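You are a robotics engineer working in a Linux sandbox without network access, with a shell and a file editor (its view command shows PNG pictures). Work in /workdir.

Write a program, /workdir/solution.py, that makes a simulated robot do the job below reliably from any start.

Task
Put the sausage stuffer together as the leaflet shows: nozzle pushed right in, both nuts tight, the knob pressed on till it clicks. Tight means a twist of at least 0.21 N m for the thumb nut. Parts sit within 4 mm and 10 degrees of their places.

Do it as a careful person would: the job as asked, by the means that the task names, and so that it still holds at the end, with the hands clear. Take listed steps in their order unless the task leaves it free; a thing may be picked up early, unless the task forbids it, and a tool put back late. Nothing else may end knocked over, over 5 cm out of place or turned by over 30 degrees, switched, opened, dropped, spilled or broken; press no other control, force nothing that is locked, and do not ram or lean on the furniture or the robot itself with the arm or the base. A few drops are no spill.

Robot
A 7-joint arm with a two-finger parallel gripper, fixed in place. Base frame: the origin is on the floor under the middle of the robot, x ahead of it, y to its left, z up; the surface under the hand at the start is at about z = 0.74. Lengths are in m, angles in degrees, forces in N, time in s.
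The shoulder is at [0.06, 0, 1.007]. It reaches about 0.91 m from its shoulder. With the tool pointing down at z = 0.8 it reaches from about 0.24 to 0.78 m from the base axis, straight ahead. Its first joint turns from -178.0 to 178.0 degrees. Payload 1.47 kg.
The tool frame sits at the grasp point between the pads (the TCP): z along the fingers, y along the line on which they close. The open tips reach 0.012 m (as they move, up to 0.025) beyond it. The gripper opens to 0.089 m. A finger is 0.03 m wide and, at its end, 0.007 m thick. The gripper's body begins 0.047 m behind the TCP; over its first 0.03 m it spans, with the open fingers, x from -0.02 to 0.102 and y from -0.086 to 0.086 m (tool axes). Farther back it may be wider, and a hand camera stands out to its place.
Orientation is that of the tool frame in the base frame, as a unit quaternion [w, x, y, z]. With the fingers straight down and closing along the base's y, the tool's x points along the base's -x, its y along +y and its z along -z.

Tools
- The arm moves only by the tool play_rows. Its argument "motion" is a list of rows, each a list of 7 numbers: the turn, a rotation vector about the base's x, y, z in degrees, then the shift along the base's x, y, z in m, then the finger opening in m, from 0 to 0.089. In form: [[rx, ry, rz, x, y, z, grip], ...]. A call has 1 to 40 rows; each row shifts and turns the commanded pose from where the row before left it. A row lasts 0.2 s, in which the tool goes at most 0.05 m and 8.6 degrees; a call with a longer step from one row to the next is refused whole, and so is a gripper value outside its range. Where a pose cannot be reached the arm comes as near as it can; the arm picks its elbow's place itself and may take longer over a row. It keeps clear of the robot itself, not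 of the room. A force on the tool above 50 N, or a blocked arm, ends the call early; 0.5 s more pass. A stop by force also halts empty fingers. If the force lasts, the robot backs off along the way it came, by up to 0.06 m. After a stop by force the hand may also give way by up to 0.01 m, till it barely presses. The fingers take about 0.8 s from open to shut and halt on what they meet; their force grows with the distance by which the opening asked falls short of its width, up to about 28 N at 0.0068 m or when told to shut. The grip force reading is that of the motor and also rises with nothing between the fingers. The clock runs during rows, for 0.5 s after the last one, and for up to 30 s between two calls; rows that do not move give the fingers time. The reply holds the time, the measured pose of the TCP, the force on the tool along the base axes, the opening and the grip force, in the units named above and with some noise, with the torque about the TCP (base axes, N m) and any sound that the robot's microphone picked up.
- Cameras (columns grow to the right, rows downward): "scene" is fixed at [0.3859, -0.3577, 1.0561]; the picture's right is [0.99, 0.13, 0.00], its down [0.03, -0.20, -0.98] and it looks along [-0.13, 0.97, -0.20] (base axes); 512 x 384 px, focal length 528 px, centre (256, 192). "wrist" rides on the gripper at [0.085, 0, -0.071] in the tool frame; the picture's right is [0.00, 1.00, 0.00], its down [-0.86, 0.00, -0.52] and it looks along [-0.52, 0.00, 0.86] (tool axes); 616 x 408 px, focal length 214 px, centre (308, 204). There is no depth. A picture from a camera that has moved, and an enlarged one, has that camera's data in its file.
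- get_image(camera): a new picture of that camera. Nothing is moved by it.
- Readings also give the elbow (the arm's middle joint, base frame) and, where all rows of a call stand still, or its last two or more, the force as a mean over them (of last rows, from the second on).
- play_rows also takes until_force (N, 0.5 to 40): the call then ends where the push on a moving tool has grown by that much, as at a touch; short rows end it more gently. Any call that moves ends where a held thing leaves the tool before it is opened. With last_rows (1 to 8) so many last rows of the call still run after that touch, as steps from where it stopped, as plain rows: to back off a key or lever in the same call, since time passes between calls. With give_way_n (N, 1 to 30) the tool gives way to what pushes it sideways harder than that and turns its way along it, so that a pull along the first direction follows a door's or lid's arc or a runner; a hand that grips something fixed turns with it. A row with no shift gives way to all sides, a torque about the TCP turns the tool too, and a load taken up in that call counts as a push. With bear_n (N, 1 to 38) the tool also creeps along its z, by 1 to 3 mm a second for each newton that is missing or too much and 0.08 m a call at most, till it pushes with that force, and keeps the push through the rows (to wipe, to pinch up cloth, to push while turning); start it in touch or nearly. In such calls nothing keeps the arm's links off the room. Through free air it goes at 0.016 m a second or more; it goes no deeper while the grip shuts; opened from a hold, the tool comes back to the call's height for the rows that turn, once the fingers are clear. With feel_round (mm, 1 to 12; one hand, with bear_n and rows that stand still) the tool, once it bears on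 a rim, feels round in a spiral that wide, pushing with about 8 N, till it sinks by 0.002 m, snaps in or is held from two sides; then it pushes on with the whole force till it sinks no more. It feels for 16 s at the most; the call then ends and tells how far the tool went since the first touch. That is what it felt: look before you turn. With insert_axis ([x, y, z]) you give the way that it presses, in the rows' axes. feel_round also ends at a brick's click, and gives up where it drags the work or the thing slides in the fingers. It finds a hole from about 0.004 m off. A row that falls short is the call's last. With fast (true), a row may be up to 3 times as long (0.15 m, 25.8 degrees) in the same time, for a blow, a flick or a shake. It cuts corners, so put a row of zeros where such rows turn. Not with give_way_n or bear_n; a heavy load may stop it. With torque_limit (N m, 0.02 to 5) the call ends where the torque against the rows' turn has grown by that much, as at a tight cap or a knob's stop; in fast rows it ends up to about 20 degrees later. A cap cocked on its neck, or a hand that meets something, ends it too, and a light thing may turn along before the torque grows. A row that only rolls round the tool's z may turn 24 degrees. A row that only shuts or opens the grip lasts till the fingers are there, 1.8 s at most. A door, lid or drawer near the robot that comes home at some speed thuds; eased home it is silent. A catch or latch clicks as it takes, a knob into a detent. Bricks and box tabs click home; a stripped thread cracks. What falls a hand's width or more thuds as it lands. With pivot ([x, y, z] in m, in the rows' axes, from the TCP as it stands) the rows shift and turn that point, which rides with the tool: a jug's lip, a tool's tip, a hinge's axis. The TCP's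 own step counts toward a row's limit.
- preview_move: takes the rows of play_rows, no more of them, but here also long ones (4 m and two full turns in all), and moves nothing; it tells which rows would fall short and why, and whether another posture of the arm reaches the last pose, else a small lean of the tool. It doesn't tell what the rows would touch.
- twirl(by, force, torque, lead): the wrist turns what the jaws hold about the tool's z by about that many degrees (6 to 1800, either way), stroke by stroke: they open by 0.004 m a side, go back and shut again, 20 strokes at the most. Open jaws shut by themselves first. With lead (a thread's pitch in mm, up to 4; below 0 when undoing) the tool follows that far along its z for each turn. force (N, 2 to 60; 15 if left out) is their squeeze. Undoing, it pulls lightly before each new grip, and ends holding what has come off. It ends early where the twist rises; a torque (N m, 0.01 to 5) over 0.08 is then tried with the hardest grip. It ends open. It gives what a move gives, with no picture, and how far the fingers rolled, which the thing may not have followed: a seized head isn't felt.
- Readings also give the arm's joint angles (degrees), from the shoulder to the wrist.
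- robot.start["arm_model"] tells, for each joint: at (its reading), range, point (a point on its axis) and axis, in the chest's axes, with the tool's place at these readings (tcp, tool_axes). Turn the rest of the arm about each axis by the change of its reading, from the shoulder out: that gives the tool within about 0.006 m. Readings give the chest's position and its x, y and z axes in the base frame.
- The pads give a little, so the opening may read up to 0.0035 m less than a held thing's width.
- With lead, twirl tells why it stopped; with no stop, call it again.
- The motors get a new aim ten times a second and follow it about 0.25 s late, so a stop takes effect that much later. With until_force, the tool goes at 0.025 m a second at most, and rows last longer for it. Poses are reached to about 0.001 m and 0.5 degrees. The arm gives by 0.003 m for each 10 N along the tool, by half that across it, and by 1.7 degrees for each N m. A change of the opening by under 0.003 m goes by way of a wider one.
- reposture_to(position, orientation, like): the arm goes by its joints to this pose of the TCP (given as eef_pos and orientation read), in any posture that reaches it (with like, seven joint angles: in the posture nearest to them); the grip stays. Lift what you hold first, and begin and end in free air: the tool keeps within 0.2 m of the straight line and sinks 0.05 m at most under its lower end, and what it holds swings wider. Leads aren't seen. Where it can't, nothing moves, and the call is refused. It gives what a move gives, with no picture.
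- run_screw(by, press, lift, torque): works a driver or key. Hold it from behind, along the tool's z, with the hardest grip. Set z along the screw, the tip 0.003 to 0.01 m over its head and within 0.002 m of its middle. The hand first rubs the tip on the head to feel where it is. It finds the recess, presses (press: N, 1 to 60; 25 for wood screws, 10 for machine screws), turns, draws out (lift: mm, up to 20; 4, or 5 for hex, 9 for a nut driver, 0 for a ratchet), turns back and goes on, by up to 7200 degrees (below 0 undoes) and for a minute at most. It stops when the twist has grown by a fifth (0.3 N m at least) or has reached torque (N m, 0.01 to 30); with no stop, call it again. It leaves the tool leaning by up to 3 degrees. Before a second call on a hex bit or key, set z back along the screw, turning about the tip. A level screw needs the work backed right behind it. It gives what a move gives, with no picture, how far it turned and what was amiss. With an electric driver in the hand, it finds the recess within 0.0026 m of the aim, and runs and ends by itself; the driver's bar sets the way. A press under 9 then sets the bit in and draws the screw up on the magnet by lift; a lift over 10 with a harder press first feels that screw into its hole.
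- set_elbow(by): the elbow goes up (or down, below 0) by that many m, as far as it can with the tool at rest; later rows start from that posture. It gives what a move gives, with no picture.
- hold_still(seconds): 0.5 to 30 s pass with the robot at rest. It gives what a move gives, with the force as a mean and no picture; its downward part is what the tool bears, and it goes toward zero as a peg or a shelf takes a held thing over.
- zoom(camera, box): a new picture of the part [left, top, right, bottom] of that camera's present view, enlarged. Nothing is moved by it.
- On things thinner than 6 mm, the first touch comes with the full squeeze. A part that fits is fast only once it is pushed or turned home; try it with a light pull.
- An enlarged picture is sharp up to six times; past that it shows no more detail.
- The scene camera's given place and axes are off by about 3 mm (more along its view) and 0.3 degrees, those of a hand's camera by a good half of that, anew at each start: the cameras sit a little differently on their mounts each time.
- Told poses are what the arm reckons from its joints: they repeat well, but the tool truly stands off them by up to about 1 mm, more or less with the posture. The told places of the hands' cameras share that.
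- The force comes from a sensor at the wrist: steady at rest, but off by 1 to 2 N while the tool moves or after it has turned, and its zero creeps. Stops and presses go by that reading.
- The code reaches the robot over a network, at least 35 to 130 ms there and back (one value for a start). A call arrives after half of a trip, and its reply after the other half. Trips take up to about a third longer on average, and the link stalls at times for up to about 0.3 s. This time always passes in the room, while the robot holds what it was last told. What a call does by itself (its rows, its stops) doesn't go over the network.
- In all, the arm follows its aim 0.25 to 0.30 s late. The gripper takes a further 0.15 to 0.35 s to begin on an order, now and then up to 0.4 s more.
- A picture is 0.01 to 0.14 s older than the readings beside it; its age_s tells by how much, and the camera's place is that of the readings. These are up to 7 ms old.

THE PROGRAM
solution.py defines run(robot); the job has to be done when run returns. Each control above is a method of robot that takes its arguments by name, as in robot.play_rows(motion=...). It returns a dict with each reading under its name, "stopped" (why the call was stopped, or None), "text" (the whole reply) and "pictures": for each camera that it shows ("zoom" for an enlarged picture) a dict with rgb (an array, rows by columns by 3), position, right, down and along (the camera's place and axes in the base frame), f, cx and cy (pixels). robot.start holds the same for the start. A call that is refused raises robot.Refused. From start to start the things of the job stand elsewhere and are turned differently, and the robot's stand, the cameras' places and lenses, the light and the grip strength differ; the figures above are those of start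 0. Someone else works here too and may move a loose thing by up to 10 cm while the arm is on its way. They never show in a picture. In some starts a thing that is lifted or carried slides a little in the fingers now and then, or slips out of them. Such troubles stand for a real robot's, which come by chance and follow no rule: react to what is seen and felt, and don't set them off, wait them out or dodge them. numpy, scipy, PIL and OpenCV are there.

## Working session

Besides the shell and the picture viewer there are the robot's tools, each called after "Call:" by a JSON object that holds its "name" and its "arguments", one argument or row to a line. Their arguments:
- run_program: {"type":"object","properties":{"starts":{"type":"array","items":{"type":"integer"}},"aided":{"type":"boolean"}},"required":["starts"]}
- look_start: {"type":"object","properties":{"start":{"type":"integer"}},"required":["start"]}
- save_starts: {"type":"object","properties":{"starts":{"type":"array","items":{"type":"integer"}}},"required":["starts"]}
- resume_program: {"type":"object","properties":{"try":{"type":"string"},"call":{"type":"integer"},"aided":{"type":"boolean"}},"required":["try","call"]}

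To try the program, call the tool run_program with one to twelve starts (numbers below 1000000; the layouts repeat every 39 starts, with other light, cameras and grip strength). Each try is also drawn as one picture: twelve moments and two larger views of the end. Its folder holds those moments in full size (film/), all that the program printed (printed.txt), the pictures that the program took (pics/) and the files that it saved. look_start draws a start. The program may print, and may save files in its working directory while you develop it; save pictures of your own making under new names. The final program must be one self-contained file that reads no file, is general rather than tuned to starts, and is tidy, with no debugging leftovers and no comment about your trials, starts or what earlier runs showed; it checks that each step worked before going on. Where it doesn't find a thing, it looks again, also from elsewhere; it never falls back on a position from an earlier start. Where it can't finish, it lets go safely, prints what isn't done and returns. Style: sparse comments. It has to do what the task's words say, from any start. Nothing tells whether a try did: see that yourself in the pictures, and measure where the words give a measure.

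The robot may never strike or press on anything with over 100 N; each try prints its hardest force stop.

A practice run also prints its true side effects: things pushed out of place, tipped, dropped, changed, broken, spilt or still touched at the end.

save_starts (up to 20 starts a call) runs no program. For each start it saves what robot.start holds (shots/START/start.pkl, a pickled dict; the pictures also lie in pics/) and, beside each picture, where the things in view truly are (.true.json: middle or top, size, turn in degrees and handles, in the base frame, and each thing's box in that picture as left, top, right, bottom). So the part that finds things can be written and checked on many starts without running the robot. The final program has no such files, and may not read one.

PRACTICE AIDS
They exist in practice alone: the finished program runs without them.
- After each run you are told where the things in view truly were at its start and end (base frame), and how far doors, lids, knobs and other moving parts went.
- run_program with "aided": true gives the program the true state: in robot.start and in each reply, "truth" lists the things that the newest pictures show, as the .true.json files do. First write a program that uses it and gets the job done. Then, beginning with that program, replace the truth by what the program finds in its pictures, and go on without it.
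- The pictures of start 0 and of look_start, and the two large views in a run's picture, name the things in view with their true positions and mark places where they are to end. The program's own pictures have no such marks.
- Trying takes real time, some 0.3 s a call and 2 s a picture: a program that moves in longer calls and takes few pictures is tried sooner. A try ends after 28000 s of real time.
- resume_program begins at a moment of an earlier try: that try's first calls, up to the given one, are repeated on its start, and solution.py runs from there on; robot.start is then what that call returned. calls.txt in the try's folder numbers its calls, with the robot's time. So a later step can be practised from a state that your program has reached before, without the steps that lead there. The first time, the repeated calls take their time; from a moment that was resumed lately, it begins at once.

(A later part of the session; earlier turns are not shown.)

```bash
cd /workdir && ls && wc -l src/* && cat build.sh && cat src/f_job.py
```

```text
__pycache__
build.sh
dimfit.py
e1.py
e2.py
e2b.py
e3.py
e3h.py
e4.py
e5.py
e6.py
e7.py
e8.py
ed.py
lib0.py
mont.py
pics
pr.sh
rect.py
runs
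shots
show.py
solution.py
src
start0
t.py
t_by.py
t_cal.py
t_cam.py
t_dbg.py
t_dbg2.py
t_dbg3.py
t_fr.py
t_hand.py
t_held.py
t_hold.py
t_imp.py
t_k.py
t_loc.py
t_low.py
t_low2.py
t_low3.py
t_ly.py
t_ly2.py
t_ly3.py
t_plan.py
t_rec.py
t_rec2.py
t_rim.py
t_spin.py
t_spin2.py
t_spin3.py
t_spin4.py
t_srch.py
t_stat.py
t_study.py
t_survey.py
t_trk.py
t_ver.py
tmp
tr.py
vt.py
  306 src/a_geometry.py
  228 src/b_vision.py
  191 src/c_arm.py
  271 src/d_bench.py
  326 src/e_plan.py
  556 src/f_job.py
   47 src/z_dev.py
 1925 total
#!/bin/sh
# sh build.sh [dev] [extra.py]; without dev, the log(...) and report(...) lines are dropped
cd /workdir
if [ "$1" = dev ]; then cat src/[a-y]_*.py > solution.py; [ -n "$2" ] && cat "$2" >> solution.py; cat src/z_dev.py >> solution.py
else cat src/[a-y]_*.py | grep -v '^ *\(log\|report\)(' > solution.py; fi
python3 -m py_compile solution.py && wc -l solution.py


# ---------------------------------------------------------------- the job

TIGHTENING = 0.3
THREAD_PITCH = 1.25
TWIRL_SIDE = 120
SURVEYS = (     # the camera's height, side and stops along the board, and the score that will do
    (1.05, 0, (0.25, 0, -0.25), LIKELY),
    (1.0, 70, (-0.3, -0.1, 0.1, 0.3), LIKELY),
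    (1.0, -70, (0.3, 0.1, -0.1, -0.3), FOUND),
)


class Job:
    def __init__(self, robot):
        self.arm, self.bench = Arm(robot), Bench()
        self.planner = Planner(self.bench)
        self.load = None        # the part in the fingers
        self.hold = None        # its pose in the tool frame
        self.span = None        # its width between the pads
        self.imprint = None     # how it looked when it was gripped
        self.frame_lost = True

    # ------------------------------------------------------------ moving

    def route(self, start, goal):
        if self.load:
            return self.planner.route(start, goal, self.span, self.load, self.hold, thorough=True)
        return self.planner.route(start, goal, self.arm.opening, lowest=CRUISE)

    def home(self, pose):
        return self.planner.home(pose, apply(self.hold, self.load.shape.points)[:, 2].max() if self.load else 0)

    def go(self, goal):
        """Takes the hand toward goal, straight or else high over everything; True if it arrived."""
        arm = self.arm
        legs = [self.route(arm.aim, goal)]
        if None in legs:
            stops = arm.aim, self.home(arm.aim), self.home(goal), goal
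            legs = [self.route(*ends) for ends in zip(stops, stops[1:])]
        if None in legs:
            raise Upset('there is no free way')
        arm.follow(sum(legs, []), 0.025 if self.load else 0.045, rest=1)
        return np.linalg.norm(difference(arm.pose, goal)[1]) < 6 * MM

    def travel(self, goal):
        """Goes to goal. If the elbow has wandered to the side, it is first brought back up in free air."""
        arm = self.arm
        arm.raise_elbow()
        if (self.load or arm.elbow_swing < 60) and self.go(goal):
            return
        home = self.home(arm.aim)
        self.go(home)
        arm.repose(home)
        if not self.go(goal):
            raise Upset('the hand did not arrive')

    def withdraw(self):
        """Sets down what the fingers still hold, opens them a little and goes straight up."""
        arm = self.arm
        if self.load:
            self.load.pose = self.load = None
            with suppress(Upset):
                arm.feel(Z * (TABLE_TOP - arm.aim[2, 3]))
        if arm.opening == 0:
            with suppress(Upset):
                arm.grip(arm.width + 0.012)
        with suppress(Upset):
            rises = np.arange(0, CLEAR - arm.aim[2, 3], 0.005)
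            arm.nudge(Z * max((rise for rise in rises if posture(raised(arm.aim, rise))[1] < 1), default=0), 0.02)

    # ------------------------------------------------------------ looking

    def views_round(self, points, margin, sides):
        """Pictures of the points from above, with the camera on each of these sides."""
        arm, views = self.arm, []
        for side in sorted(sides, reverse=bool(station(arm.aim)[3] > 0)):
            self.travel(self.planner.lookout(np.reshape(points, (-1, 3)).mean(0), CRUISE, side))
            if arm.opening < WIDE_OPEN:
                arm.grip(WIDE_OPEN)
            views.append(arm.look(points, margin))
        return views

    def overlook(self, x, height, turned):
        """Takes the camera over the board, x from its middle."""
        board = self.bench.board.pose
        spot = apply(board, np.array([x, -0.04, 0]))
        side = wrap(bearing(board[:3, 1]) - bearing(spot - SHOULDER))
        self.travel(self.planner.lookout(spot, height, np.clip(side + turned, -130, 130), 15))

    def find_board(self):
        arm = self.arm
        arm.repose(self.planner.lookout(arm.pose[:3, 3], 1.08, 0))
        views = [arm.wrist_view, arm.scene_view]
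        for direction in (0, 60, -60):
            if self.bench.find_board(views):
                return
            arm.repose(self.planner.lookout(SHOULDER + heading(direction) * 0.45, 1.12, 0, 15))
            views.append(arm.look())
        if not self.bench.find_board(views):
            raise Failure('the board is not to be seen')

    def find_frame(self):
        """Finds the frame and, while it is bare, calibrates the hand's camera on it."""
        bench, frame = self.bench, self.bench.frame
        for part in (frame, *bench.built()):
            part.pose = None
        for x in (0, -0.15, 0.15):
            self.overlook(x, 1.05, 0)
            views = [self.arm.look()]
            bench.find_board(views)
            score, pose = next(bench.search(frame, views), (0, None))
            if score > FOUND:
                break
        else:
            raise Failure('the frame is not to be seen')
        frame.pose = pose
        views = self.views_round(frame.points, 0, (-110, 0, 110))
        bench.sharpen(frame, views, True)
        frame.pose = max((frame.pose, frame.pose @ turn(Z * 180)),
                         key=lambda pose: likeness(COLLAR_BACK, pose, views, [], 1.5 * MM)[0][0])
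        fit(frame, views, [], ON_BENCH, COARSE, calibrate=not bench.built())
        for part in bench.built():
            part.pose = part.seat.pose
        self.frame_lost = bench.score(frame, views)[0] < FOUND
        report(frame, f'found {bench.score(frame, views)[0]:.2f} mount {np.round(views[0].mount[:3, 3] * 1000, 1)}')
        if self.frame_lost:
            raise Upset('the frame is not where it was')

    def locate(self, wary):
        """Searches the bench, from more and more sides, for whatever is lost."""
        arm, bench = self.arm, self.bench
        if bench.board.pose is None:
            self.find_board()
        if self.frame_lost:
            self.find_frame()
        for height, turned, stops, least in SURVEYS:
            if all(part.pose is not None for part in bench.parts):
                return
            views = []
            for x in stops:
                self.overlook(x, height, turned)
                corners = [(x + dx, dy, dz) for dx in (-0.22, 0.22) for dy in (-0.19, 0.16) for dz in (0, 0.08)]
                views.append(arm.look(apply(bench.board.pose, np.array(corners))))
            fit(bench.board, views, bench.others(), (0, 0, 1, 0.01, 0.01, 0), COARSE)
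            for part in bench.parts:
                if part.pose is None:
                    self.identify(part, views, wary or part is bench.barrel, least)
            if bench.cradle.pose is None and bench.nozzle.pose is not None:
                nozzle = bench.nozzle.pose
                bench.cradle.pose = shift(nozzle[:3, 3]) @ turn(Z * (facing(nozzle) + 90)) @ turn(X * 90)
        lost = [part.name for part in bench.parts if part.pose is None]
        if lost:
            raise Failure('not to be seen: ' + ', '.join(lost))

    def identify(self, part, views, wary, least):
        """Takes a closer look at the spots where the pictures may show the part, and settles on the best."""
        studied, best = [], (0, None, [])
        for score, pose in self.bench.search(part, views):
            part.pose, part.views = pose, []
            report(part, f'candidate {score:.2f}')
            if score > 0.6 and abs(part.tilt - part.tilts[0]) < 5 and self.bench.on_board(part) and not wary:
                return
            if all(np.linalg.norm(part.centre - centre) > 0.015 for centre in studied):
                studied.append(part.centre)
                best = max(best, (self.study(part, least), part.pose, part.views), key=lambda entry: entry[0])
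            part.pose = None
            if best[0] > part.enough or len(studied) == 5:
                break
        _, part.pose, part.views = best

    def study(self, part, least=LIKELY):
        """Works out from two sides how the part lies and returns the score, 0 if it is not there."""
        centre = apply(part.pose, part.bulk.bounds[0])
        part.views = self.views_round(centre, part.radius + 0.02, (-80, 80))
        score, part.pose = self.bench.match(part, part.views, centre, 10 * part.grain, (*part.tilts, *part.leanings))
        report(part, f'studied {score:.2f}')
        if score < least:
            score, part.pose = 0, None
        return score

    def refit(self, part, least=HINT):
        """Corrects a loose part's pose by a close picture."""
        bench, before = self.bench, part.pose
        view = self.arm.look(part.points, 4 * MM)
        views, slack = ([view], ON_BENCH) if part.level else ([*part.views, view], ANY_WAY)
        fit(part, views, bench.others(part), slack, COARSE)
        if part is bench.barrel:
            bench.find_spout([*part.views, view], range(-20, 21, 2))
            fit(part, views, bench.others(part), slack, FINE[1:])
        moved = np.linalg.norm(part.centre - apply(before, part.middle))
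        report(part, f'refit {bench.score(part, [view])[0]:.2f} moved {moved * 1000:.1f}')
        if bench.score(part, [view])[0] < np.interp(moved / MM, (2, 6, 8), (least, FOUND, 1)) and not self.study(part):
            raise Upset(f'the {part.name} is not where it was')

    def check_surroundings(self, part):
        """Makes sure that the things round the part still stand where they were seen."""
        bench, view = self.bench, self.arm.look()
        for other in (bench.frame, *bench.loose(part)):
            score, share = bench.score(other, [view], grain=4 * MM)
            if np.linalg.norm(other.centre - part.centre) < 0.25 and share > 0.6 and score < HINT:
                log('   missing', other.name, round(score, 2), round(share, 2))
                self.frame_lost = other is bench.frame
                if self.frame_lost or not self.study(other):
                    raise Upset(f'the {other.name} is not where it was')

    def refit_assembly(self, views):
        """Corrects the pose of all that is built so far."""
        bench, frame = self.bench, self.bench.frame
        if bench.score(frame, views)[1] < 0.1:
            return
        fit(frame, views, bench.others(), (0, 0, 2, 3 * MM, 3 * MM, 0),
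            riders=[part for part in bench.built() if part is not bench.nozzle])
        score, share = bench.score(frame, views)
        report(frame, f'assembly {score:.2f} {share:.2f}')
        if share > 0.4 and score < HINT:
            self.frame_lost = True
            raise Upset('the frame is not where it was')

    def look_at_load(self):
        self.load.pose = self.arm.pose @ self.hold
        return self.arm.look(self.load.points, 0.012)

    def check_hold(self):
        """Follows the part if it has slid in the fingers."""
        arm, load = self.arm, self.load
        if arm.width < self.span - 6 * MM:
            raise Slip(f'the {load.name} is out of the fingers')
        view = self.look_at_load()
        load.pose = self.imprint.track(load.pose, view)
        log('   hold', load.name, round(self.imprint.support(load.pose, view), 2), *[np.round(v * k, 1) for v, k in zip(difference(self.hold, inverse(arm.pose) @ load.pose), (1, 1000))])
        report(load, 'held')
        self.hold = inverse(arm.pose) @ load.pose

    # ------------------------------------------------------------ handling

    def choose(self, part, seats):
        """A plan to bring the part to a seat, after moving aside what stands in the way."""
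        planner, tool = self.planner, self.arm.aim
        chosen = planner.plan(part, seats, tool)
        blockers = sorted(self.bench.loose(part), key=lambda other: -np.linalg.norm(other.centre - part.centre))
        if not chosen and planner.feasible(part, seats, tool, blockers):
            for other in list(blockers):
                if planner.feasible(part, seats, tool, [blocker for blocker in blockers if blocker is not other]):
                    blockers.remove(other)
            for other in blockers:
                self.park(other, [part])
            chosen = planner.plan(part, seats, tool)
        if not chosen:
            self.dislodge(part)
            raise Upset(f'the {part.name} could not be taken where it lay')
        return chosen

    def dislodge(self, part):
        """Lifts or drags the part into the open, if it can. Afterwards it has to be found anew."""
        arm, seats = self.arm, self.planner.parking(part)
        if not (self.bench.on_board(part) and self.bench.in_the_open(part)) and self.planner.plan(part, seats, arm.aim):
            self.carry(part, seats)
        elif drag := self.planner.drag(part):
            start, by = drag
            arm.grip(0)
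            self.travel(self.planner.hover(part, start, 0))
            if arm.feel(difference(arm.aim, start)[1] - Z * 5 * MM, 4, 0.002):
                arm.follow([arm.aim] * 3 + [shift(by) @ arm.aim], 0.004, bear_n=TOUCH, until_force=2.5 * TOUCH)
            arm.nudge(Z * 0.04)
        part.pose = None

    def take(self, part, seats):
        """Grips the part in a way that suits one of the seats, and returns that seat."""
        arm, planner = self.arm, self.planner
        plan, steady = self.choose(part, seats), False
        for approach in range(4):
            arm.opening = min(arm.opening, plan.opening)
            self.travel(planner.hover(part, plan.pick, plan.opening))
            if arm.opening < plan.opening:
                arm.grip(plan.opening)
            before = part.centre
            self.refit(part, 0.4 * HINT if steady else HINT)
            steady = np.linalg.norm(part.centre - before) < 3 * MM
            if approach == 0:
                self.check_surroundings(part)
            plan = self.choose(part, seats)
            hover = planner.hover(part, plan.pick, plan.opening)
            spin, slide = difference(arm.aim, hover)
            if np.linalg.norm(slide) < 0.01 and np.linalg.norm(spin) < 8:
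                break
        else:
            raise Upset(f'the {part.name} does not keep still')
        arm.opening = plan.opening
        arm.follow([hover], 0.015, rest=2)
        part.missed_grips.append(plan.pick)
        if arm.feel(difference(hover, plan.pick)[1]) and arm.pose[2, 3] > plan.pick[2, 3] + 2 * MM:
            part.pose = None
            raise Upset(f'the fingers met something on the way to the {part.name}')
        arm.grip(0)
        if abs(arm.width - plan.width) > (7 if plan.seat.makeshift else 4) * MM:
            part.pose = None
            raise Upset(f'the fingers missed the {part.name}')
        self.load, self.hold, self.span = part, inverse(arm.pose) @ part.pose, plan.width
        if not plan.seat.makeshift:
            self.hold = self.centred(part, self.hold)
        part.views = []
        self.imprint = Imprint(part, self.look_at_load())
        report(part, f'gripped, {len(self.imprint.rows)} edges')
        return plan.seat

    @staticmethod
    def centred(part, hold):
        """The part's pose in the tool frame once the pads have squared it up."""
        middle = Z * np.clip(apply(inverse(hold), Z * 0.01)[2], part.held.min(), part.held.max())
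        for axis in (2, 0)[:1 + part.oblong]:
            squared = swing(hold[:3, axis], hold[:3, axis] * [1, 0, 1])
            hold = shift(apply(hold, middle)) @ squared @ shift(-apply(hold, middle)) @ hold
        return shift(-Y * apply(hold, middle)[1]) @ hold

    def entry(self, seat, gap):
        """The tool pose with the load that far before the seat's mouth."""
        return shift(seat.way * (seat.depth + gap)) @ seat.pose @ inverse(self.hold)

    def offset(self, seat):
        return difference(seat.pose, self.arm.pose @ self.hold)[1]

    def shortfall(self, seat):
        return self.offset(seat) @ seat.way

    def over(self, seat):
        return np.linalg.norm(np.cross(self.offset(seat), seat.way)) < 8 * MM

    def lift(self, seat):
        """Takes the load up a little or, if it is at the seat, squares it up and draws it back."""
        arm, load, nozzle = self.arm, self.load, self.bench.nozzle
        pose = arm.pose @ self.hold
        if not self.over(seat):
            if nozzle.seat and nozzle.covers(apply(pose, load.shape.points)):
                arm.feel(nozzle.seat.way * (0.095 + load.radius - (pose - nozzle.pose)[:3, 3] @ nozzle.seat.way))
            return arm.nudge(Z * 0.03, 0.008)
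        squared = swing(pose[:3, 2], seat.pose[:3, 2])[:3, :3] @ pose[:3, :3]
        cocked = np.radians(angle_between(pose[:3, 2], seat.pose[:3, 2]))
        if seat.depth and 0.03 < cocked < 0.4:
            pose[:3, :3], pose[:3, 3] = squared, pose[:3, 3] + seat.way * cocked * np.hypot(*load.shape.points.T[:2]).max()
            arm.follow([pose @ inverse(self.hold)], 0.001, until_force=2 * TOUCH)
        if arm.feel(seat.way * max(seat.depth + 0.015 - self.shortfall(seat), 0.005), 2 * TOUCH):
            raise Jam(f'the {load.name} is stuck')

    def slide_in(self, seat):
        """Pushes the load toward its seat, feeling round for the way in wherever it catches."""
        arm, caught = self.arm, np.inf
        while True:
            arm.feel(-seat.way * (self.shortfall(seat) + 6 * MM), stride=0.002 if seat.way[2] > 0.9 else 0.001)
            log('   short', self.load.name, round(self.shortfall(seat) * 1000, 1))
            if not seat.depth or not 2.5 * MM < self.shortfall(seat) < caught - 2 * MM:
                return
            caught = self.shortfall(seat)
            arm.play(np.zeros((2, 6)), bear_n=10, feel_round=3, insert_axis=(-seat.way).tolist())

    def insert(self, seat):
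        """Brings the load to the seat and puts it in."""
        arm, bench = self.arm, self.bench
        self.travel(raised(self.entry(seat, 0.015), 0.01))
        for _ in range(3):
            self.check_hold()
            if seat.depth:
                views = [arm.look(apply(seat.pose, Z * seat.depth), max(self.load.radius, 0.05))]
                self.refit_assembly(views)
                if seat.base is not bench.frame:
                    fit(seat.base, views, bench.others(), (0, 0, 0, 0.5 * MM, 0.5 * MM, 0), FINE[1:])
                report(seat.base, 'as base')
            arm.place_exactly(self.entry(seat, 0.004 if seat.depth else 0.01))
            self.slide_in(seat)
            if self.shortfall(seat) > 2.5 * MM:
                self.check_hold()
            if self.shortfall(seat) < (3 * MM if seat.depth else 8 * MM):
                return
            self.lift(seat)
        raise Upset(f'the {self.load.name} does not go in')

    def release(self):
        arm, part, others = self.arm, self.load, self.bench.others(self.load)
        part.pose, self.load = arm.pose @ self.hold, None
        arm.grip(self.planner.room([arm.pose], self.span, others)[1] or self.span + 0.01)
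        top = max(thing.points[:, 2].max() for thing in (part, *others)
                  if np.linalg.norm((thing.centre - part.centre)[:2]) < 0.01)
        arm.nudge(Z * (top + 0.015 - arm.hand.points[:, 2].min()))

    def carry(self, part, seats):
        """Moves the part to one of the seats and returns that seat. If it cannot, it puts the part back."""
        seat, board = self.take(part, seats), self.bench.board
        origin = Seat(board, inverse(board.pose) @ part.pose)
        try:
            self.lift(seat)
            self.check_hold()
            self.insert(seat)
        except Slip:
            part.pose, part.missed_grips, self.load = None, [], None
            if not seat.depth or not self.over(seat):
                raise
            self.withdraw()
            part.pose = seat.pose
            return seat
        except Jam as jam:
            print(f'letting go: {jam}')
        except Upset:
            self.lift(seat)
            self.insert(origin)
            self.release()
            self.settle(part, origin)
            raise
        self.release()
        part.missed_grips = []
        return seat

    def bring(self, part, seats):
        """Carries the part to a seat, by way of another spot if no one grip will do."""
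        if not self.planner.feasible(part, seats, self.arm.aim, self.bench.loose(part)):
            self.settle(part, self.carry(part, self.planner.stages(part, seats, self.arm.aim)))
        return self.carry(part, seats)

    def settle(self, part, seat):
        """Sees how a part that was set down on the board has come to rest."""
        part.pose = seat.pose
        if part.level and part is not self.bench.barrel:
            self.refit(part)
        elif not self.study(part):
            raise Upset(f'the {part.name} is not where it was put')

    def park(self, part, avoid=()):
        self.settle(part, self.carry(part, self.planner.parking(part, part.resting_tilt, avoid)))

    def make_room(self, part, seat):
        """Moves away the parts that could not be taken any more with this one in its seat."""
        bench, seated = self.bench, Thing(part.name, part.shape, seat.pose)
        built = [*bench.others(*bench.loose()), seated]
        for other in bench.loose(part):
            near = np.linalg.norm(other.centre - bench.frame.centre) < 0.22
            if near and (seated.covers(other.points) or not self.planner.within_grasp(other, built)):
                self.park(other)

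    # ------------------------------------------------------------ the steps

    def verify(self, part, seat):
        """Checks from two sides that the part sits in its seat, and counts it as built in."""
        bench = self.bench
        views = part.views = self.views_round(part.points, 0.02, (-110, 110))
        self.refit_assembly(views)
        others, shifts = bench.others(part), np.outer(np.arange(-4 * MM, seat.depth + 4 * MM, MM), seat.way)
        scores, _ = likeness(part.shape, seat.pose, views, others, 1.5 * MM, shifts, 300)
        guesses = [Thing(part.name, part.shape, pose) for pose in (part.pose, shift(shifts[scores.argmax()]) @ seat.pose)]
        for guess in guesses:
            fit(guess, views, others, ANY_WAY, COARSE)
        part.pose = max((guess.pose for guess in guesses), key=lambda pose: bench.score(part, views, pose)[0])
        spin, slide = difference(seat.pose, part.pose)
        log('   verify', part.name, np.round(spin, 1), np.round(slide * 1000, 1), round(bench.score(part, views)[0], 2))
        report(part, 'verified')
        if bench.score(part, views)[0] < 0.8 * FOUND:
            part.pose = part.seat = None
            raise Upset(f'the {part.name} is not to be seen in its place')
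        if slide @ seat.way > 2.5 * MM or angle_between(part.pose[:3, 2], seat.way) > 8 \
                or part is bench.barrel and np.linalg.norm(spin) > 3:
            raise Upset(f'the {part.name} does not sit right')
        if seat.way[2] > 0.9:
            part.pose = seat.pose
            fit(part, views, others, (0, 0, 4, 2 * MM, 2 * MM, 0))
            report(part, 'seated')
        part.seat = seat

    def install(self, part, seat):
        self.make_room(part, seat)
        for tilt, beyond in ((90, 120), (0, 10)):
            if part.tilts[0] == 0 and part.tilt > beyond:
                self.settle(part, self.bring(part, self.planner.parking(part, tilt)))
        self.verify(part, self.bring(part, [seat]))

    def screw_on(self, nut, x):
        arm, frame = self.arm, self.bench.frame
        if not nut.seat:
            self.install(nut, Seat(frame, shift([x, 0, 146 * MM]), 7 * MM))
        spot = apply(frame.pose, np.array([x, 0, 170 * MM]))
        arm.opening = nut.width + 0.014
        self.travel(tool_pose(spot + Z * 0.035, bearing(spot - SHOULDER) + TWIRL_SIDE))
        if arm.feel(-Z * 0.035):
            raise Upset(f'the fingers met something on the way to the {nut.name}')
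        for _ in range(6):
            arm.call('twirl', by=1800, force=15, torque=TIGHTENING, lead=THREAD_PITCH)
            tight = 'rose to the torque' in arm.reading['text']
            arm.unwind(np.r_[arm.pose[:2, 3], spot[2]], TWIRL_SIDE)
            if tight:
                break
        arm.nudge(Z * 0.04)
        self.verify(nut, Seat(frame, shift([x, 0, 138 * MM]), 15 * MM))
        if not tight:
            raise Upset(f'the {nut.name} does not come tight')

    def press_on(self, knob):
        arm = self.arm
        if not knob.seat:
            arm.clicked = False
            self.install(knob, Seat(self.bench.piston, shift(Z * 157 * MM), 10 * MM))
        for force in (15, 25, 35):
            if not arm.clicked:
                top = apply(knob.pose, Z * 34 * MM)
                self.travel(tool_pose(top + Z * 0.045, bearing(top - SHOULDER)))
                arm.grip(0)
                arm.feel(-Z * 0.04, force, 0.001)
                arm.nudge(Z * 0.03)
        if not arm.clicked:
            raise Failure('the knob does not click')

    def recheck(self, part, seat):
        """Makes sure that a part that only slides in is still at home."""
        if part.seat:
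            part.seat = None
            self.verify(part, seat)
        else:
            self.install(part, seat)

    def steps(self):
        bench = self.bench
        frame, barrel, piston = bench.frame, bench.barrel, bench.piston
        outlet = Seat(barrel, OUTLET @ shift(Z * 33.5 * MM), 18 * MM, (0,))
        return [
            ('barrel in the frame', self.install, barrel, Seat(frame, shift(Z * 14 * MM), 14 * MM, (0,))),
            ('nozzle pushed in', self.install, bench.nozzle, outlet),
            ('piston in the barrel', self.install, piston, Seat(barrel, shift(Z * 4 * MM), 106 * MM)),
            ('crossbar on the posts', self.install, bench.crossbar, Seat(frame, shift(Z * 125 * MM), 60 * MM, (0, 180))),
            ('first nut tight', self.screw_on, bench.nuts[0], POST_X),
            ('second nut tight', self.screw_on, bench.nuts[1], -POST_X),
            ('stop ring on the rod', self.install, bench.ring, Seat(piston, shift(Z * 120 * MM), 47 * MM)),
            ('knob clicked on', self.press_on, bench.knob),
            ('last check of the nozzle', self.recheck, bench.nozzle, outlet),
        ]

    def attempt(self, step, *arguments):
        for tries in range(8):
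            try:
                self.locate(wary=tries > 0)
                return step(*arguments)
            except Upset as upset:
                print(f'trying again: {upset}')
                self.bench.mishap = self.arm.pose[:3, 3]
                self.withdraw()
        raise Failure('a step went wrong too often')


def run(robot):
    job = Job(robot)
    steps = job.steps()
    try:
        while steps:
            log('STEP', steps[0][0])
            job.attempt(*steps[0][1:])
            steps.pop(0)
        print('The stuffer is put together.')
    except (Failure, robot.Refused) as reason:
        print(f'Stopped: {reason}. Not done: ' + ', '.join(step[0] for step in steps))
    job.withdraw()
```

```bash
cd /workdir && cat src/a_geometry.py src/b_vision.py
```

```text
"""Assembles the sausage stuffer: barrel, nozzle, piston, crossbar, two nuts, stop ring, knob.

Parts are found by matching their shapes to the cameras' pictures. Poses are 4 x 4 matrices in
the base frame; lengths are in metres, except for the shapes, which are drawn in millimetres.
"""
import re
from contextlib import suppress
from functools import cached_property, lru_cache
from itertools import islice, product
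from typing import NamedTuple

import cv2
import numpy as np
from scipy.spatial.transform import Rotation

MM = 0.001
X, Y, Z = np.eye(3)
TABLE_TOP = 0.74
BOARD_TOP = 0.754
RED, YELLOW, BLACK, WHITE, STEEL, GREY, BLUE = range(7)


# ---------------------------------------------------------------- geometry

def unit(v):
    return v / (np.linalg.norm(v, axis=-1, keepdims=True) + 1e-12)


def wrap(angle):
    return (angle + 180) % 360 - 180


def bearing(v):
    return np.degrees(np.arctan2(v[..., 1], v[..., 0]))


def angle_between(a, b):
    return np.degrees(np.arccos(np.clip((unit(a) * unit(b)).sum(-1), -1, 1)))


def shift(v):
    pose = np.eye(4)
    pose[:3, 3] = v
    return pose


def raised(pose, by):
    return shift(Z * by) @ pose


def turn(rotvec, about=(0, 0, 0)):
    pose = np.eye(4)
    pose[:3, :3] = Rotation.from_rotvec(rotvec, degrees=True).as_matrix()
    pose[:3, 3] = about - pose[:3, :3] @ about
    return pose


def inverse(pose):
    return np.linalg.inv(pose)


def swing(a, b):
    """The smallest turn that takes direction a to direction b."""
    return turn(unit(np.cross(a, b)) * angle_between(a, b))


def apply(pose, points):
    return points @ pose[:3, :3].T + pose[:3, 3]


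def difference(a, b):
    """Rotation vector (degrees) and shift that lead from pose a to pose b."""
    spin = Rotation.from_matrix(b[:3, :3] @ a[:3, :3].T).as_rotvec(degrees=True)
    return spin, b[:3, 3] - a[:3, 3]


def turn_between(a, b):
    """The angle between the orientations of poses."""
    return np.degrees(np.arccos(np.clip(((a * b)[..., :3, :3].sum((-1, -2)) - 1) / 2, -1, 1)))


def spread(length, spacing):
    count = max(1, int(np.ceil(length / spacing)))
    return (np.arange(count) + 0.5) / count


def thin(rows, most):
    return rows if len(rows) <= most else rows[np.linspace(0, len(rows) - 1, most).astype(int)]


def crossing(solids, points, ways, margin):
    """Where the lines points + t * ways enter and leave each convex solid, grown by margin."""
    depth = solids[..., :3] @ points.T + solids[..., 3:] - margin
    rate = solids[..., :3] @ np.atleast_2d(ways).T
    rate = np.where(np.abs(rate) < 1e-9, 1e-9, rate)
    t = -depth / rate
    return np.where(rate < 0, t, -np.inf).max(1), np.where(rate > 0, t, np.inf).min(1)


def blocked(solids, points, eye, margin):
    if not len(solids) or not len(points):
        return np.zeros(len(points), bool)
    enter, leave = crossing(solids, points, eye - points, margin)
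    return ((np.maximum(enter, 0) < leave) & (leave < 1)).any(0)


class Shape:
    """A rigid body as convex solids, sharp edges and coloured surface points."""
    SIDES = 12

    def __init__(self, spacing=4):
        self.spacing = spacing
        self.solids = np.zeros((0, self.SIDES + 2, 4))
        self.edges = np.zeros((0, 4, 3))     # point, tangent, normals of the two faces
        self.flanks = np.zeros((0, 9))       # centre, axis, radius, normal (outward, along)
        self.skin = np.zeros((0, 7))         # point, normal, colour

    def _solid(self, planes, at):
        planes = np.array(planes, float) * [1, 1, 1, MM]
        planes = np.resize(planes, (self.SIDES + 2, 4)) @ inverse(at)
        self.solids = np.concatenate([self.solids, planes[None]])

    def _edge(self, points, tangents, first, second, at):
        rows = np.stack(np.broadcast_arrays(points * MM, tangents, first, second), 1) @ at[:3, :3].T
        rows[:, 0] += at[:3, 3]
        self.edges = np.concatenate([self.edges, rows])

    def _patch(self, points, normals, colour, at):
        normals = np.broadcast_to(normals, points.shape) @ at[:3, :3].T
        rows = np.c_[apply(at, points * MM), normals, np.full(len(points), colour)]
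        self.skin = np.concatenate([self.skin, rows])

    def _spokes(self, radius, gap=0):
        share = spread(max(2 * np.pi * radius, 14 * self.spacing), self.spacing)
        angle = np.radians(-90 + gap + share * (360 - 2 * gap))
        return np.c_[np.cos(angle), np.sin(angle), 0 * angle]

    def lathe(self, profile, at=np.eye(4), gap=0):
        """A turned body. profile: (radius, height, colour) round its section, anticlockwise."""
        corners = np.array([corner[:2] for corner in profile], float)
        steps = np.roll(corners, -1, 0) - corners
        normals = unit(steps[:, ::-1] * [1, -1])
        for i, ((r, z), (dr, dz), (nr, nz)) in enumerate(zip(corners, steps, normals)):
            if r > 0:
                out = self._spokes(r, gap)
                before = out * normals[i - 1, 0] + Z * normals[i - 1, 1]
                self._edge(out * r + Z * z, np.cross(Z, out), before, out * nr + Z * nz, at)
            if dz < 0:
                continue
            for share in spread(np.hypot(dr, dz), self.spacing):
                radius, height = r + share * dr, z + share * dz
                out = self._spokes(radius, gap)
                self._patch(out * radius + Z * height, out * nr + Z * nz, profile[i][2], at)
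                if dz > 2 and not gap:
                    row = np.r_[apply(at, Z * height * MM), at[:3, 2], radius * MM, nr, nz]
                    self.flanks = np.concatenate([self.flanks, row[None]])
            if dz > 0:
                reach = (nr * r + nz * z) - nr * r * (1 - np.cos(np.pi / self.SIDES))
                sides = [(nr * np.cos(a), nr * np.sin(a), nz, -reach)
                         for a in np.arange(self.SIDES) * 2 * np.pi / self.SIDES]
                self._solid(sides + [(0, 0, -1, z), (0, 0, 1, -z - dz)], at)
        return self

    def block(self, low, high, colour, at=np.eye(4)):
        low, high = np.minimum(low, high), np.maximum(low, high)
        size, axes = high - low, np.eye(3)
        self._solid([(*-axes[i], low[i]) for i in range(3)] + [(*axes[i], -high[i]) for i in range(3)], at)
        for i, j, k in ((0, 1, 2), (1, 2, 0), (2, 0, 1)):
            line = low + np.outer(spread(size[i], self.spacing), axes[i] * size[i])
            sheet = (line[:, None] + np.outer(spread(size[j], self.spacing), axes[j] * size[j])).reshape(-1, 3)
            for a in (0, 1):
                self._patch(sheet + a * axes[k] * size[k], axes[k] * (2 * a - 1), colour, at)
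                for b in (0, 1):
                    points = line + a * axes[k] * size[k] + b * axes[j] * size[j]
                    self._edge(points, axes[i], axes[k] * (2 * a - 1), axes[j] * (2 * b - 1), at)
        return self

    def sampled(self, spacing):
        self.spacing = spacing
        return self

    def hole(self, x, radius, heights):
        out = self._spokes(radius)
        for height, facing in zip(heights, (-Z, Z)):
            self._edge(out * radius + X * x + Z * height, np.cross(Z, out), facing, -out, np.eye(4))
        self.skin = self.skin[np.hypot(self.skin[:, 0] / MM - x, self.skin[:, 1] / MM) > radius + 1]
        return self

    @cached_property
    def points(self):
        return np.concatenate([self.edges[:, 0], self.skin[:, :3]])

    @cached_property
    def bounds(self):
        middle = (self.points.min(0) + self.points.max(0)) / 2
        return middle, np.linalg.norm(self.points - middle, axis=1).max()

    def outline(self, eye):
        """Edge points facing the eye, as rows: point, tangent, whether it lies on a contour."""
        facing = np.einsum('nij,nj->ni', self.edges[:, 2:], eye - self.edges[:, 0]) > 0
        rows = [np.c_[self.edges[:, 0], self.edges[:, 1], ~facing.all(1)][facing.any(1)]]
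        centre, axis = self.flanks[:, :3], self.flanks[:, 3:6]
        radius, nr, nz = self.flanks[:, 6:].T[:, :, None]
        height = ((eye - centre) * axis).sum(1, keepdims=True)
        across = eye - centre - height * axis
        cosine = (nr * radius - nz * height) / (nr * np.linalg.norm(across, axis=1, keepdims=True) + 1e-9)
        for side in (-1, 1):
            out = cosine * unit(across) + side * np.sqrt(np.maximum(1 - cosine ** 2, 0)) * np.cross(axis, unit(across))
            found = np.c_[centre + radius * out, nr * axis - nz * out, np.ones(len(out))]
            rows.append(found[np.abs(cosine[:, 0]) < 1])
        rows = np.concatenate(rows)
        return rows[~blocked(self.solids, rows[:, :3], eye, -0.15 * MM)]

    def face(self, eye, most):
        """Some surface points that the eye sees, as rows: point, colour."""
        toward = (self.skin[:, 3:6] * unit(eye - self.skin[:, :3])).sum(1)
        rows = thin(self.skin[toward > 0.3], most)
        return rows[~blocked(self.solids, rows[:, :3], eye, -0.15 * MM)][:, [0, 1, 2, 6]]


# ---------------------------------------------------------------- the things

POST_X = 64 * MM
OUTLET = shift(Z * 20 * MM) @ turn(X * 90)

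BOARD = Shape(25).block((-440, -150, -14), (440, 150, 0), BLUE)
CRADLE = Shape().block((-18, -17, 4), (18, 1, 15), BLUE).block((-18, -17, 71), (18, 1, 82), BLUE)
COLLAR = [(31, 14, RED), (36, 14, RED), (36, 27.5, RED), (31, 27.5, RED)]
COLLAR_BACK = Shape(1.5).lathe(COLLAR, gap=158)
FRAME = Shape(11).block((-89.7, -49.8, 0), (89.7, 49.8, 11.5), RED).sampled(5).lathe(COLLAR, gap=29)
for post_x in (-POST_X, POST_X):
    FRAME.lathe([(0, 14, STEEL), (7, 14, STEEL), (7, 125, STEEL), (4, 125, STEEL), (4, 151, STEEL),
                 (3, 153, STEEL), (0, 153, STEEL)], shift(X * post_x))
TUBE, BARREL = (Shape(6).lathe([(0, 0, STEEL), (28.8, 0, STEEL), (28.8, 110, STEEL), (25.4, 110, STEEL),
                                (25.4, 4, STEEL), (0, 4, STEEL)]).sampled(3) for _ in range(2))
SPOUT = Shape(2)
for body in (BARREL, SPOUT):
    body.lathe([(9.2, 28, GREY), (12, 28, GREY), (12, 51.5, GREY), (9.2, 51.5, GREY)], OUTLET)
NOZZLE = Shape().lathe([(4.5, 0, WHITE), (7.7, 0, WHITE), (7.7, 18, WHITE), (13, 18, WHITE), (13, 24.2, WHITE),
                        (10.2, 24.2, WHITE), (7.5, 87.7, WHITE), (4.5, 87.7, WHITE)])
PISTON = Shape(5).lathe([(0, 0, WHITE), (25.4, 0, STEEL), (25.4, 18, WHITE), (6, 18, STEEL), (6, 154.2, STEEL),
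                         (4, 154.2, STEEL), (4, 165.8, STEEL), (3, 167, STEEL), (0, 167, STEEL)])
CROSSBAR = Shape(5).block((-80, -15, 0), (80, 15, 13), RED)
CROSSBAR.hole(-64, 4.7, (0, 13)).hole(0, 7, (0, 13)).hole(64, 4.7, (0, 13))
NUT = Shape(3).lathe([(4.2, 0, YELLOW), (8, 0, YELLOW), (8, 7.5, BLACK), (15, 7.5, BLACK), (15, 18, BLACK),
                      (4.2, 18, BLACK)])
RING = Shape(3).lathe([(6.5, 0, YELLOW), (12, 0, YELLOW), (12, 17.8, YELLOW), (6.5, 17.8, YELLOW)])
KNOB = Shape().lathe([(4.5, 0, WHITE), (10, 0, WHITE), (10, 18, WHITE), (21, 18, WHITE), (21, 28.2, WHITE),
                      (15, 34, WHITE), (0, 34, WHITE)])


def finger_reach(opening):
    """How far the finger tips stand beyond the TCP."""
    return np.sqrt(0.055 ** 2 - (opening / 2 - 0.009) ** 2) - 0.030


@lru_cache(maxsize=None)
def hand_shape(opening_mm):
    half, tip = opening_mm / 2, finger_reach(opening_mm * MM) / MM
    hand = Shape(9)
    for side in (-1, 1):
        hand.block((-15, side * half, tip - 40), (15, side * (half + 8), tip), BLACK)
        hand.block((-16, side * half, tip - 56), (16, side * (half + 20), tip - 34), BLACK)
        hand.block((-16, side * 10, -95), (16, side * max(half + 42, 60), tip - 50), BLACK)
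    hand.sampled(20)
    hand.block((-29, -52, -85), (29, 52, -47), WHITE)
    hand.block((-40, -54, -185), (40, 54, -85), WHITE)
    hand.block((-60, -19, -124), (-30, 19, -80), BLACK)
    hand.block((30, -8, -136), (90, 8, -88), BLACK)
    hand.block((72, -16, -106), (113, 16, -63), BLACK)
    hand.block((-55, -55, -290), (55, 55, -185), WHITE)
    return hand


class Thing:
    """A shape with its present pose; pose is None while it is lost."""

    def __init__(self, name, shape, pose=None):
        self.name, self.shape, self.pose = name, shape, pose
        self.middle, self.radius = shape.bounds

    @property
    def centre(self):
        return apply(self.pose, self.middle)

    @property
    def solids(self):
        return self.shape.solids @ inverse(self.pose)

    @property
    def points(self):
        return apply(self.pose, self.shape.points)

    def gaps(self, points):
        """About how far outside this thing each point lies."""
        solids = self.solids
        return (solids[..., :3] @ points.T + solids[..., 3:]).max(1).min(0)

    def covers(self, points):
        """Whether this thing is in the way if the points go straight up."""
        enter, leave = crossing(self.solids, points, Z, 4 * MM)
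        return ((enter > 0) & (enter < leave)).any()


def hand_at(pose, opening):
    return Thing('hand', hand_shape(round(opening / MM)), pose)


# ---------------------------------------------------------------- pictures

FINE = (3 * MM, 1.5 * MM, 0.8 * MM)
COARSE = (7 * MM, *FINE)
UNSHIFTED = np.zeros((1, 3))


def ramp(value, zero, one):
    return np.clip((value - zero) / (one - zero), 0, 1)


def camera_pose(picture):
    pose = shift(picture['position'])
    pose[:3, :3] = Rotation.from_matrix(np.c_[picture['right'], picture['down'], picture['along']]).as_matrix()
    return pose


class View:
    """One picture with its camera. mount is the camera's pose in the tool frame."""
    BINS = 8

    def __init__(self, picture, mount, hand):
        self.rgb = picture['rgb'].astype(np.float32)
        self.mount, self.hand = mount, hand
        self.f, self.middle = picture['f'], np.array([picture['cx'], picture['cy']])
        self.size = np.array(self.rgb.shape[1::-1])
        red, green, blue = cv2.blur(self.rgb, (5, 5)).transpose(2, 0, 1)
        board = (blue > 1.6 * red + 5) & (blue > 1.15 * green)
        self.rgb /= np.percentile(blue[board], 60) if board.mean() > 0.02 else 140
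        self._levels, self._maps = {}, {}

    @property
    def pose(self):
        return self.hand.pose @ self.mount

    @property
    def eye(self):
        return self.pose[:3, 3]

    def project(self, points):
        local = apply(inverse(self.pose), points)
        depth = np.maximum(local[..., 2], 1e-3)
        return self.middle + self.f * local[..., :2] / depth[..., None], depth

    def shows(self, points, others):
        """Which points lie in the picture, clear of the hand and the other things."""
        pixels, _ = self.project(points)
        seen = ((pixels > 3) & (pixels < self.size - 3)).all(1)
        if seen.any():
            middle = points[seen].mean(0)
            extent = np.linalg.norm(points[seen] - middle, axis=1).max()
            way = self.eye - middle
            for other in [self.hand, *others]:
                share = np.clip((other.centre - middle) @ way / (way @ way), 0, 1)
                if np.linalg.norm(middle + share * way - other.centre) < other.radius + extent:
                    margin = 0.7 * MM if other is self.hand else -0.1 * MM
                    seen[seen] = ~blocked(other.solids, points[seen], self.eye, margin)
        return seen

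    def level(self, grain, depth):
        """The number of halvings after which a pixel is about grain wide at this depth."""
        return int(np.clip(np.round(np.log2(grain * self.f / depth)), 0, 4))

    def image(self, level):
        if level not in self._levels:
            small = cv2.resize(self.rgb, None, fx=0.5 ** level, fy=0.5 ** level, interpolation=cv2.INTER_AREA)
            self._levels[level] = cv2.GaussianBlur(small, (0, 0), 0.7)
        return self._levels[level]

    def maps(self, level):
        """Per pixel, from 0 to 1: an edge in each of BINS directions, then each colour."""
        if level not in self._maps:
            image = self.image(level)
            gx, gy = (cv2.Sobel(np.sqrt(image + 0.02), cv2.CV_32F, *order) / 8 for order in ((1, 0), (0, 1)))
            slopes = [np.linalg.norm(gx * np.cos(a) + gy * np.sin(a), axis=2)
                      for a in np.arange(self.BINS, dtype=np.float32) * np.pi / self.BINS]
            steepest = cv2.dilate(np.max(slopes, 0), np.ones((5, 5)))
            edges = [ramp(slopes[i] - slopes[i - self.BINS // 2], 0.004, 0.022) * ramp(slopes[i] / (steepest + 1e-6), 0.15, 0.6)
                     for i in range(self.BINS)]
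            r, g, b = image.transpose(2, 0, 1)
            top, low = image.max(2), image.min(2)
            red = ramp((r - np.maximum(g, b)) / (top + 0.1), 0.1, 0.28)
            yellow = ramp((np.minimum(r, g) - b) / (top + 0.1), 0.14, 0.3) * ramp(g / (r + 0.01), 0.45, 0.6)
            blue = ramp((b - r) / (top + 0.1), 0.25, 0.42)
            plain = (1 - red) * (1 - yellow) * (1 - blue)
            colours = [red * (1 - yellow), yellow, plain * ramp(top, 0.95, 0.72), plain * ramp(low, 0.45, 0.75),
                       0.6 + 0.4 * plain, plain, blue]
            self._maps[level] = np.array(edges + colours, np.float32)
        return self._maps[level]

    def read(self, level, layers, points):
        maps = self.maps(level)
        pixels = (self.project(points)[0] * 0.5 ** level).astype(int)
        return maps[layers, pixels[..., 1].clip(0, maps.shape[1] - 1), pixels[..., 0].clip(0, maps.shape[2] - 1)]

    def edge_points(self, shape, pose, others, contours=False, most=900):
        """The shape's visible edge points, their normals in the picture, and the share in view."""
        rows = shape.outline(apply(inverse(pose), self.eye))
        rows = thin(rows[rows[:, 6] > 0] if contours else rows, most)
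        points, tangents = apply(pose, rows[:, :3]), rows[:, 3:6] @ pose[:3, :3].T
        seen = self.shows(points, others)
        points, tangents = points[seen], tangents[seen]
        along = unit(self.project(points + tangents * 1e-4)[0] - self.project(points)[0])
        return points, along[:, ::-1] * [1, -1], seen.sum() / max(len(seen), 1)

    def edge_offsets(self, points, normals, reach):
        """How far along its normal the picture's edge lies from each point, and how clear it is."""
        pixels, depth = self.project(points)
        level = self.level(reach / 5, np.median(depth))
        step = np.maximum(reach / 5 * self.f / depth * 0.5 ** level, 0.45)
        steps = np.arange(-8, 9)
        line = pixels[:, None] * 0.5 ** level - 0.5 + (normals * step[:, None])[:, None] * steps[:, None]
        aside = (normals[:, ::-1] * [1, -1] * step[:, None])[:, None]
        profile = sum(cv2.remap(self.image(level), (line + k * aside).astype(np.float32), None, cv2.INTER_LINEAR,
                                borderMode=cv2.BORDER_REPLICATE) for k in (-1.5, 0, 1.5)) / 3
        profile = np.sqrt(profile + 0.02)
        slope = np.linalg.norm(profile[:, 2:] - profile[:, :-2], axis=2) / (2 * step[:, None])
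        left, here, right = slope[:, :-2], slope[:, 1:-1], slope[:, 2:]
        merit = np.sqrt(here) * np.exp(-(steps[2:-2] / 6) ** 2) * ((here >= left) & (here > right))
        best = np.arange(len(points)), merit.argmax(1)
        fine = 0.5 * (left[best] - right[best]) / np.minimum(left[best] - 2 * here[best] + right[best], -1e-9)
        offset = (steps[2:-2][best[1]] + fine.clip(-1, 1)) * step * 2 ** level * depth / self.f
        return offset, ramp(here[best], 0.004, 0.025) * (merit[best] > 0)

    def evidence(self, shape, pose, others, grain, shifts=UNSHIFTED, most=200, contours=True):
        """How well the shape's edges and colours show at each shift from pose, and the share in view."""
        points, normals, share = self.edge_points(shape, pose, others, contours, most)
        face = shape.face(apply(inverse(pose), self.eye), max(50, most // 2))
        spots = apply(pose, face[:, :3])
        seen = self.shows(spots, others)
        if len(points) < 6 or seen.sum() < 2:
            return np.zeros(len(shifts)), np.zeros(len(shifts)), 0
        level = self.level(grain, np.median(self.project(points)[1]))
        bins = np.round(bearing(normals) / 180 * self.BINS).astype(int) % self.BINS
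        edges = self.read(level, bins, points + shifts[:, None])
        colours = self.read(level, self.BINS + face[seen, 3].astype(int), spots[seen] + shifts[:, None])
        return edges.mean(1), colours.mean(1), share


def likeness(shape, pose, views, others, grain, shifts=UNSHIFTED, most=90, contours=True):
    """How well the pictures show the shape at each shift from pose (0 to 1), and how much is in view."""
    total, shares = np.zeros(len(shifts)), [1e-9]
    for view in views:
        distance = view.project(apply(pose, shape.bounds[0]))[1]
        edges, colours, share = view.evidence(shape, pose, others, max(grain, 0.006 * distance), shifts, most, contours)
        total += share * edges * colours
        shares.append(share)
    return total / sum(shares), max(shares)


def fit(thing, views, others, slack, reaches=FINE, axes=np.eye(3), riders=(), calibrate=False):
    """Moves the thing, and the riders with it, onto its edges in the pictures.

    slack: how far it may be off, as turns (degrees) about and shifts along the three axes.
    With calibrate, the mount of the pictures' camera is fitted too.
    """
    slack = np.r_[np.radians(slack[:3]), slack[3:], np.array([0.005] * 3 + [0.003] * 3) * calibrate]
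    group, moved = [thing, *riders], np.zeros(12)
    for reach in np.repeat(reaches, 2):
        rows, offsets, weights = [], [], []
        for view, member in product(views, group):
            hiders = [other for other in {*others, *group} if other is not member]
            points, normals, _ = view.edge_points(member.shape, member.pose, hiders)
            if len(points) < 6:
                continue
            offset, clear = view.edge_offsets(points, normals, reach)
            local = apply(inverse(view.pose), points)
            push = np.c_[normals, -(normals * local[:, :2]).sum(1) / local[:, 2]]
            world = push @ view.pose[:3, :3].T
            rows.append(np.c_[np.cross(points - thing.centre, world) @ axes, world @ axes, -np.cross(local, push), -push])
            offsets.append(offset)
            weights.append(clear / (0.6 * MM + local[:, 2] / view.f) ** 2)
        if not rows:
            return
        rows, offsets, weights = np.concatenate(rows) * slack, np.concatenate(offsets), np.concatenate(weights)
        step = np.zeros(12)
        for _ in range(5):
            weighted = rows.T * weights / (1 + ((offsets - rows @ step) / (reach / 3)) ** 2)
            step = np.linalg.solve(weighted @ rows + np.eye(12), weighted @ offsets - moved)
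        moved += step
        spin, slide, camera_spin, camera_slide = (step * slack).reshape(4, 3)
        motion = shift(axes @ slide) @ turn(np.degrees(axes @ spin), thing.centre)
        for member in group:
            member.pose = motion @ member.pose
        if calibrate:
            views[0].mount[:] = views[0].mount @ shift(camera_slide) @ turn(np.degrees(camera_spin))


class Imprint:
    """The edges of a held part just where a picture showed them, by which to follow it if it slides."""

    def __init__(self, part, view):
        points, normals, _ = view.edge_points(part.shape, part.pose, [])
        across = normals @ view.pose[:3, :2].T
        for reach in FINE[1:]:
            offsets, clear = view.edge_offsets(points, normals, reach)
            points = points + across * offsets[:, None]
        tangents = np.cross(across, view.pose[:3, 2]) @ part.pose[:3, :3]
        self.rows = np.c_[apply(inverse(part.pose), points), tangents, clear][clear > 0.6]
        self.bounds, self.solids = part.shape.bounds, part.shape.solids

    def outline(self, _eye):
        return self.rows

    def support(self, pose, view):
        """The share of the edges that the picture shows at this pose."""
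        points, normals, _ = view.edge_points(self, pose, [])
        if len(points) < 6:
            return 0
        offsets, clear = view.edge_offsets(points, normals, FINE[-1])
        near = abs(offsets) < 0.2 * MM + 0.0012 * view.project(points)[1]
        return np.average(near & (clear > 0.2), weights=normals[:, 1] ** 2 + 0.05)

    def track(self, pose, view):
        """The part's pose, changed only if the picture clearly shows it elsewhere."""
        best = self.support(pose, view), pose
        if best[0] < 0.6:
            needed, tool = best[0] + 0.2, view.hand.pose
            for drop, spin in product((0, -3, *range(3, 40, 3)), (0, 6, -6, 12, -12, 18, -18, 25, -25)):
                guess = Thing('held', self, shift(-Z * drop * MM) @ turn(tool[:3, 1] * spin, tool[:3, 3]) @ pose)
                fit(guess, [view], [], (1, 6, 1, 3 * MM, 0.4 * MM, 4 * MM), axes=tool[:3, :3])
                support = self.support(guess.pose, view)
                gripped = apply(guess.pose, self.rows[:, :3])[:, 2].max() > view.hand.points[:, 2].min() - 2 * MM
                if gripped and support > max(needed, best[0] + 0.02):
                    best = support, guess.pose
        return best[1]
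```

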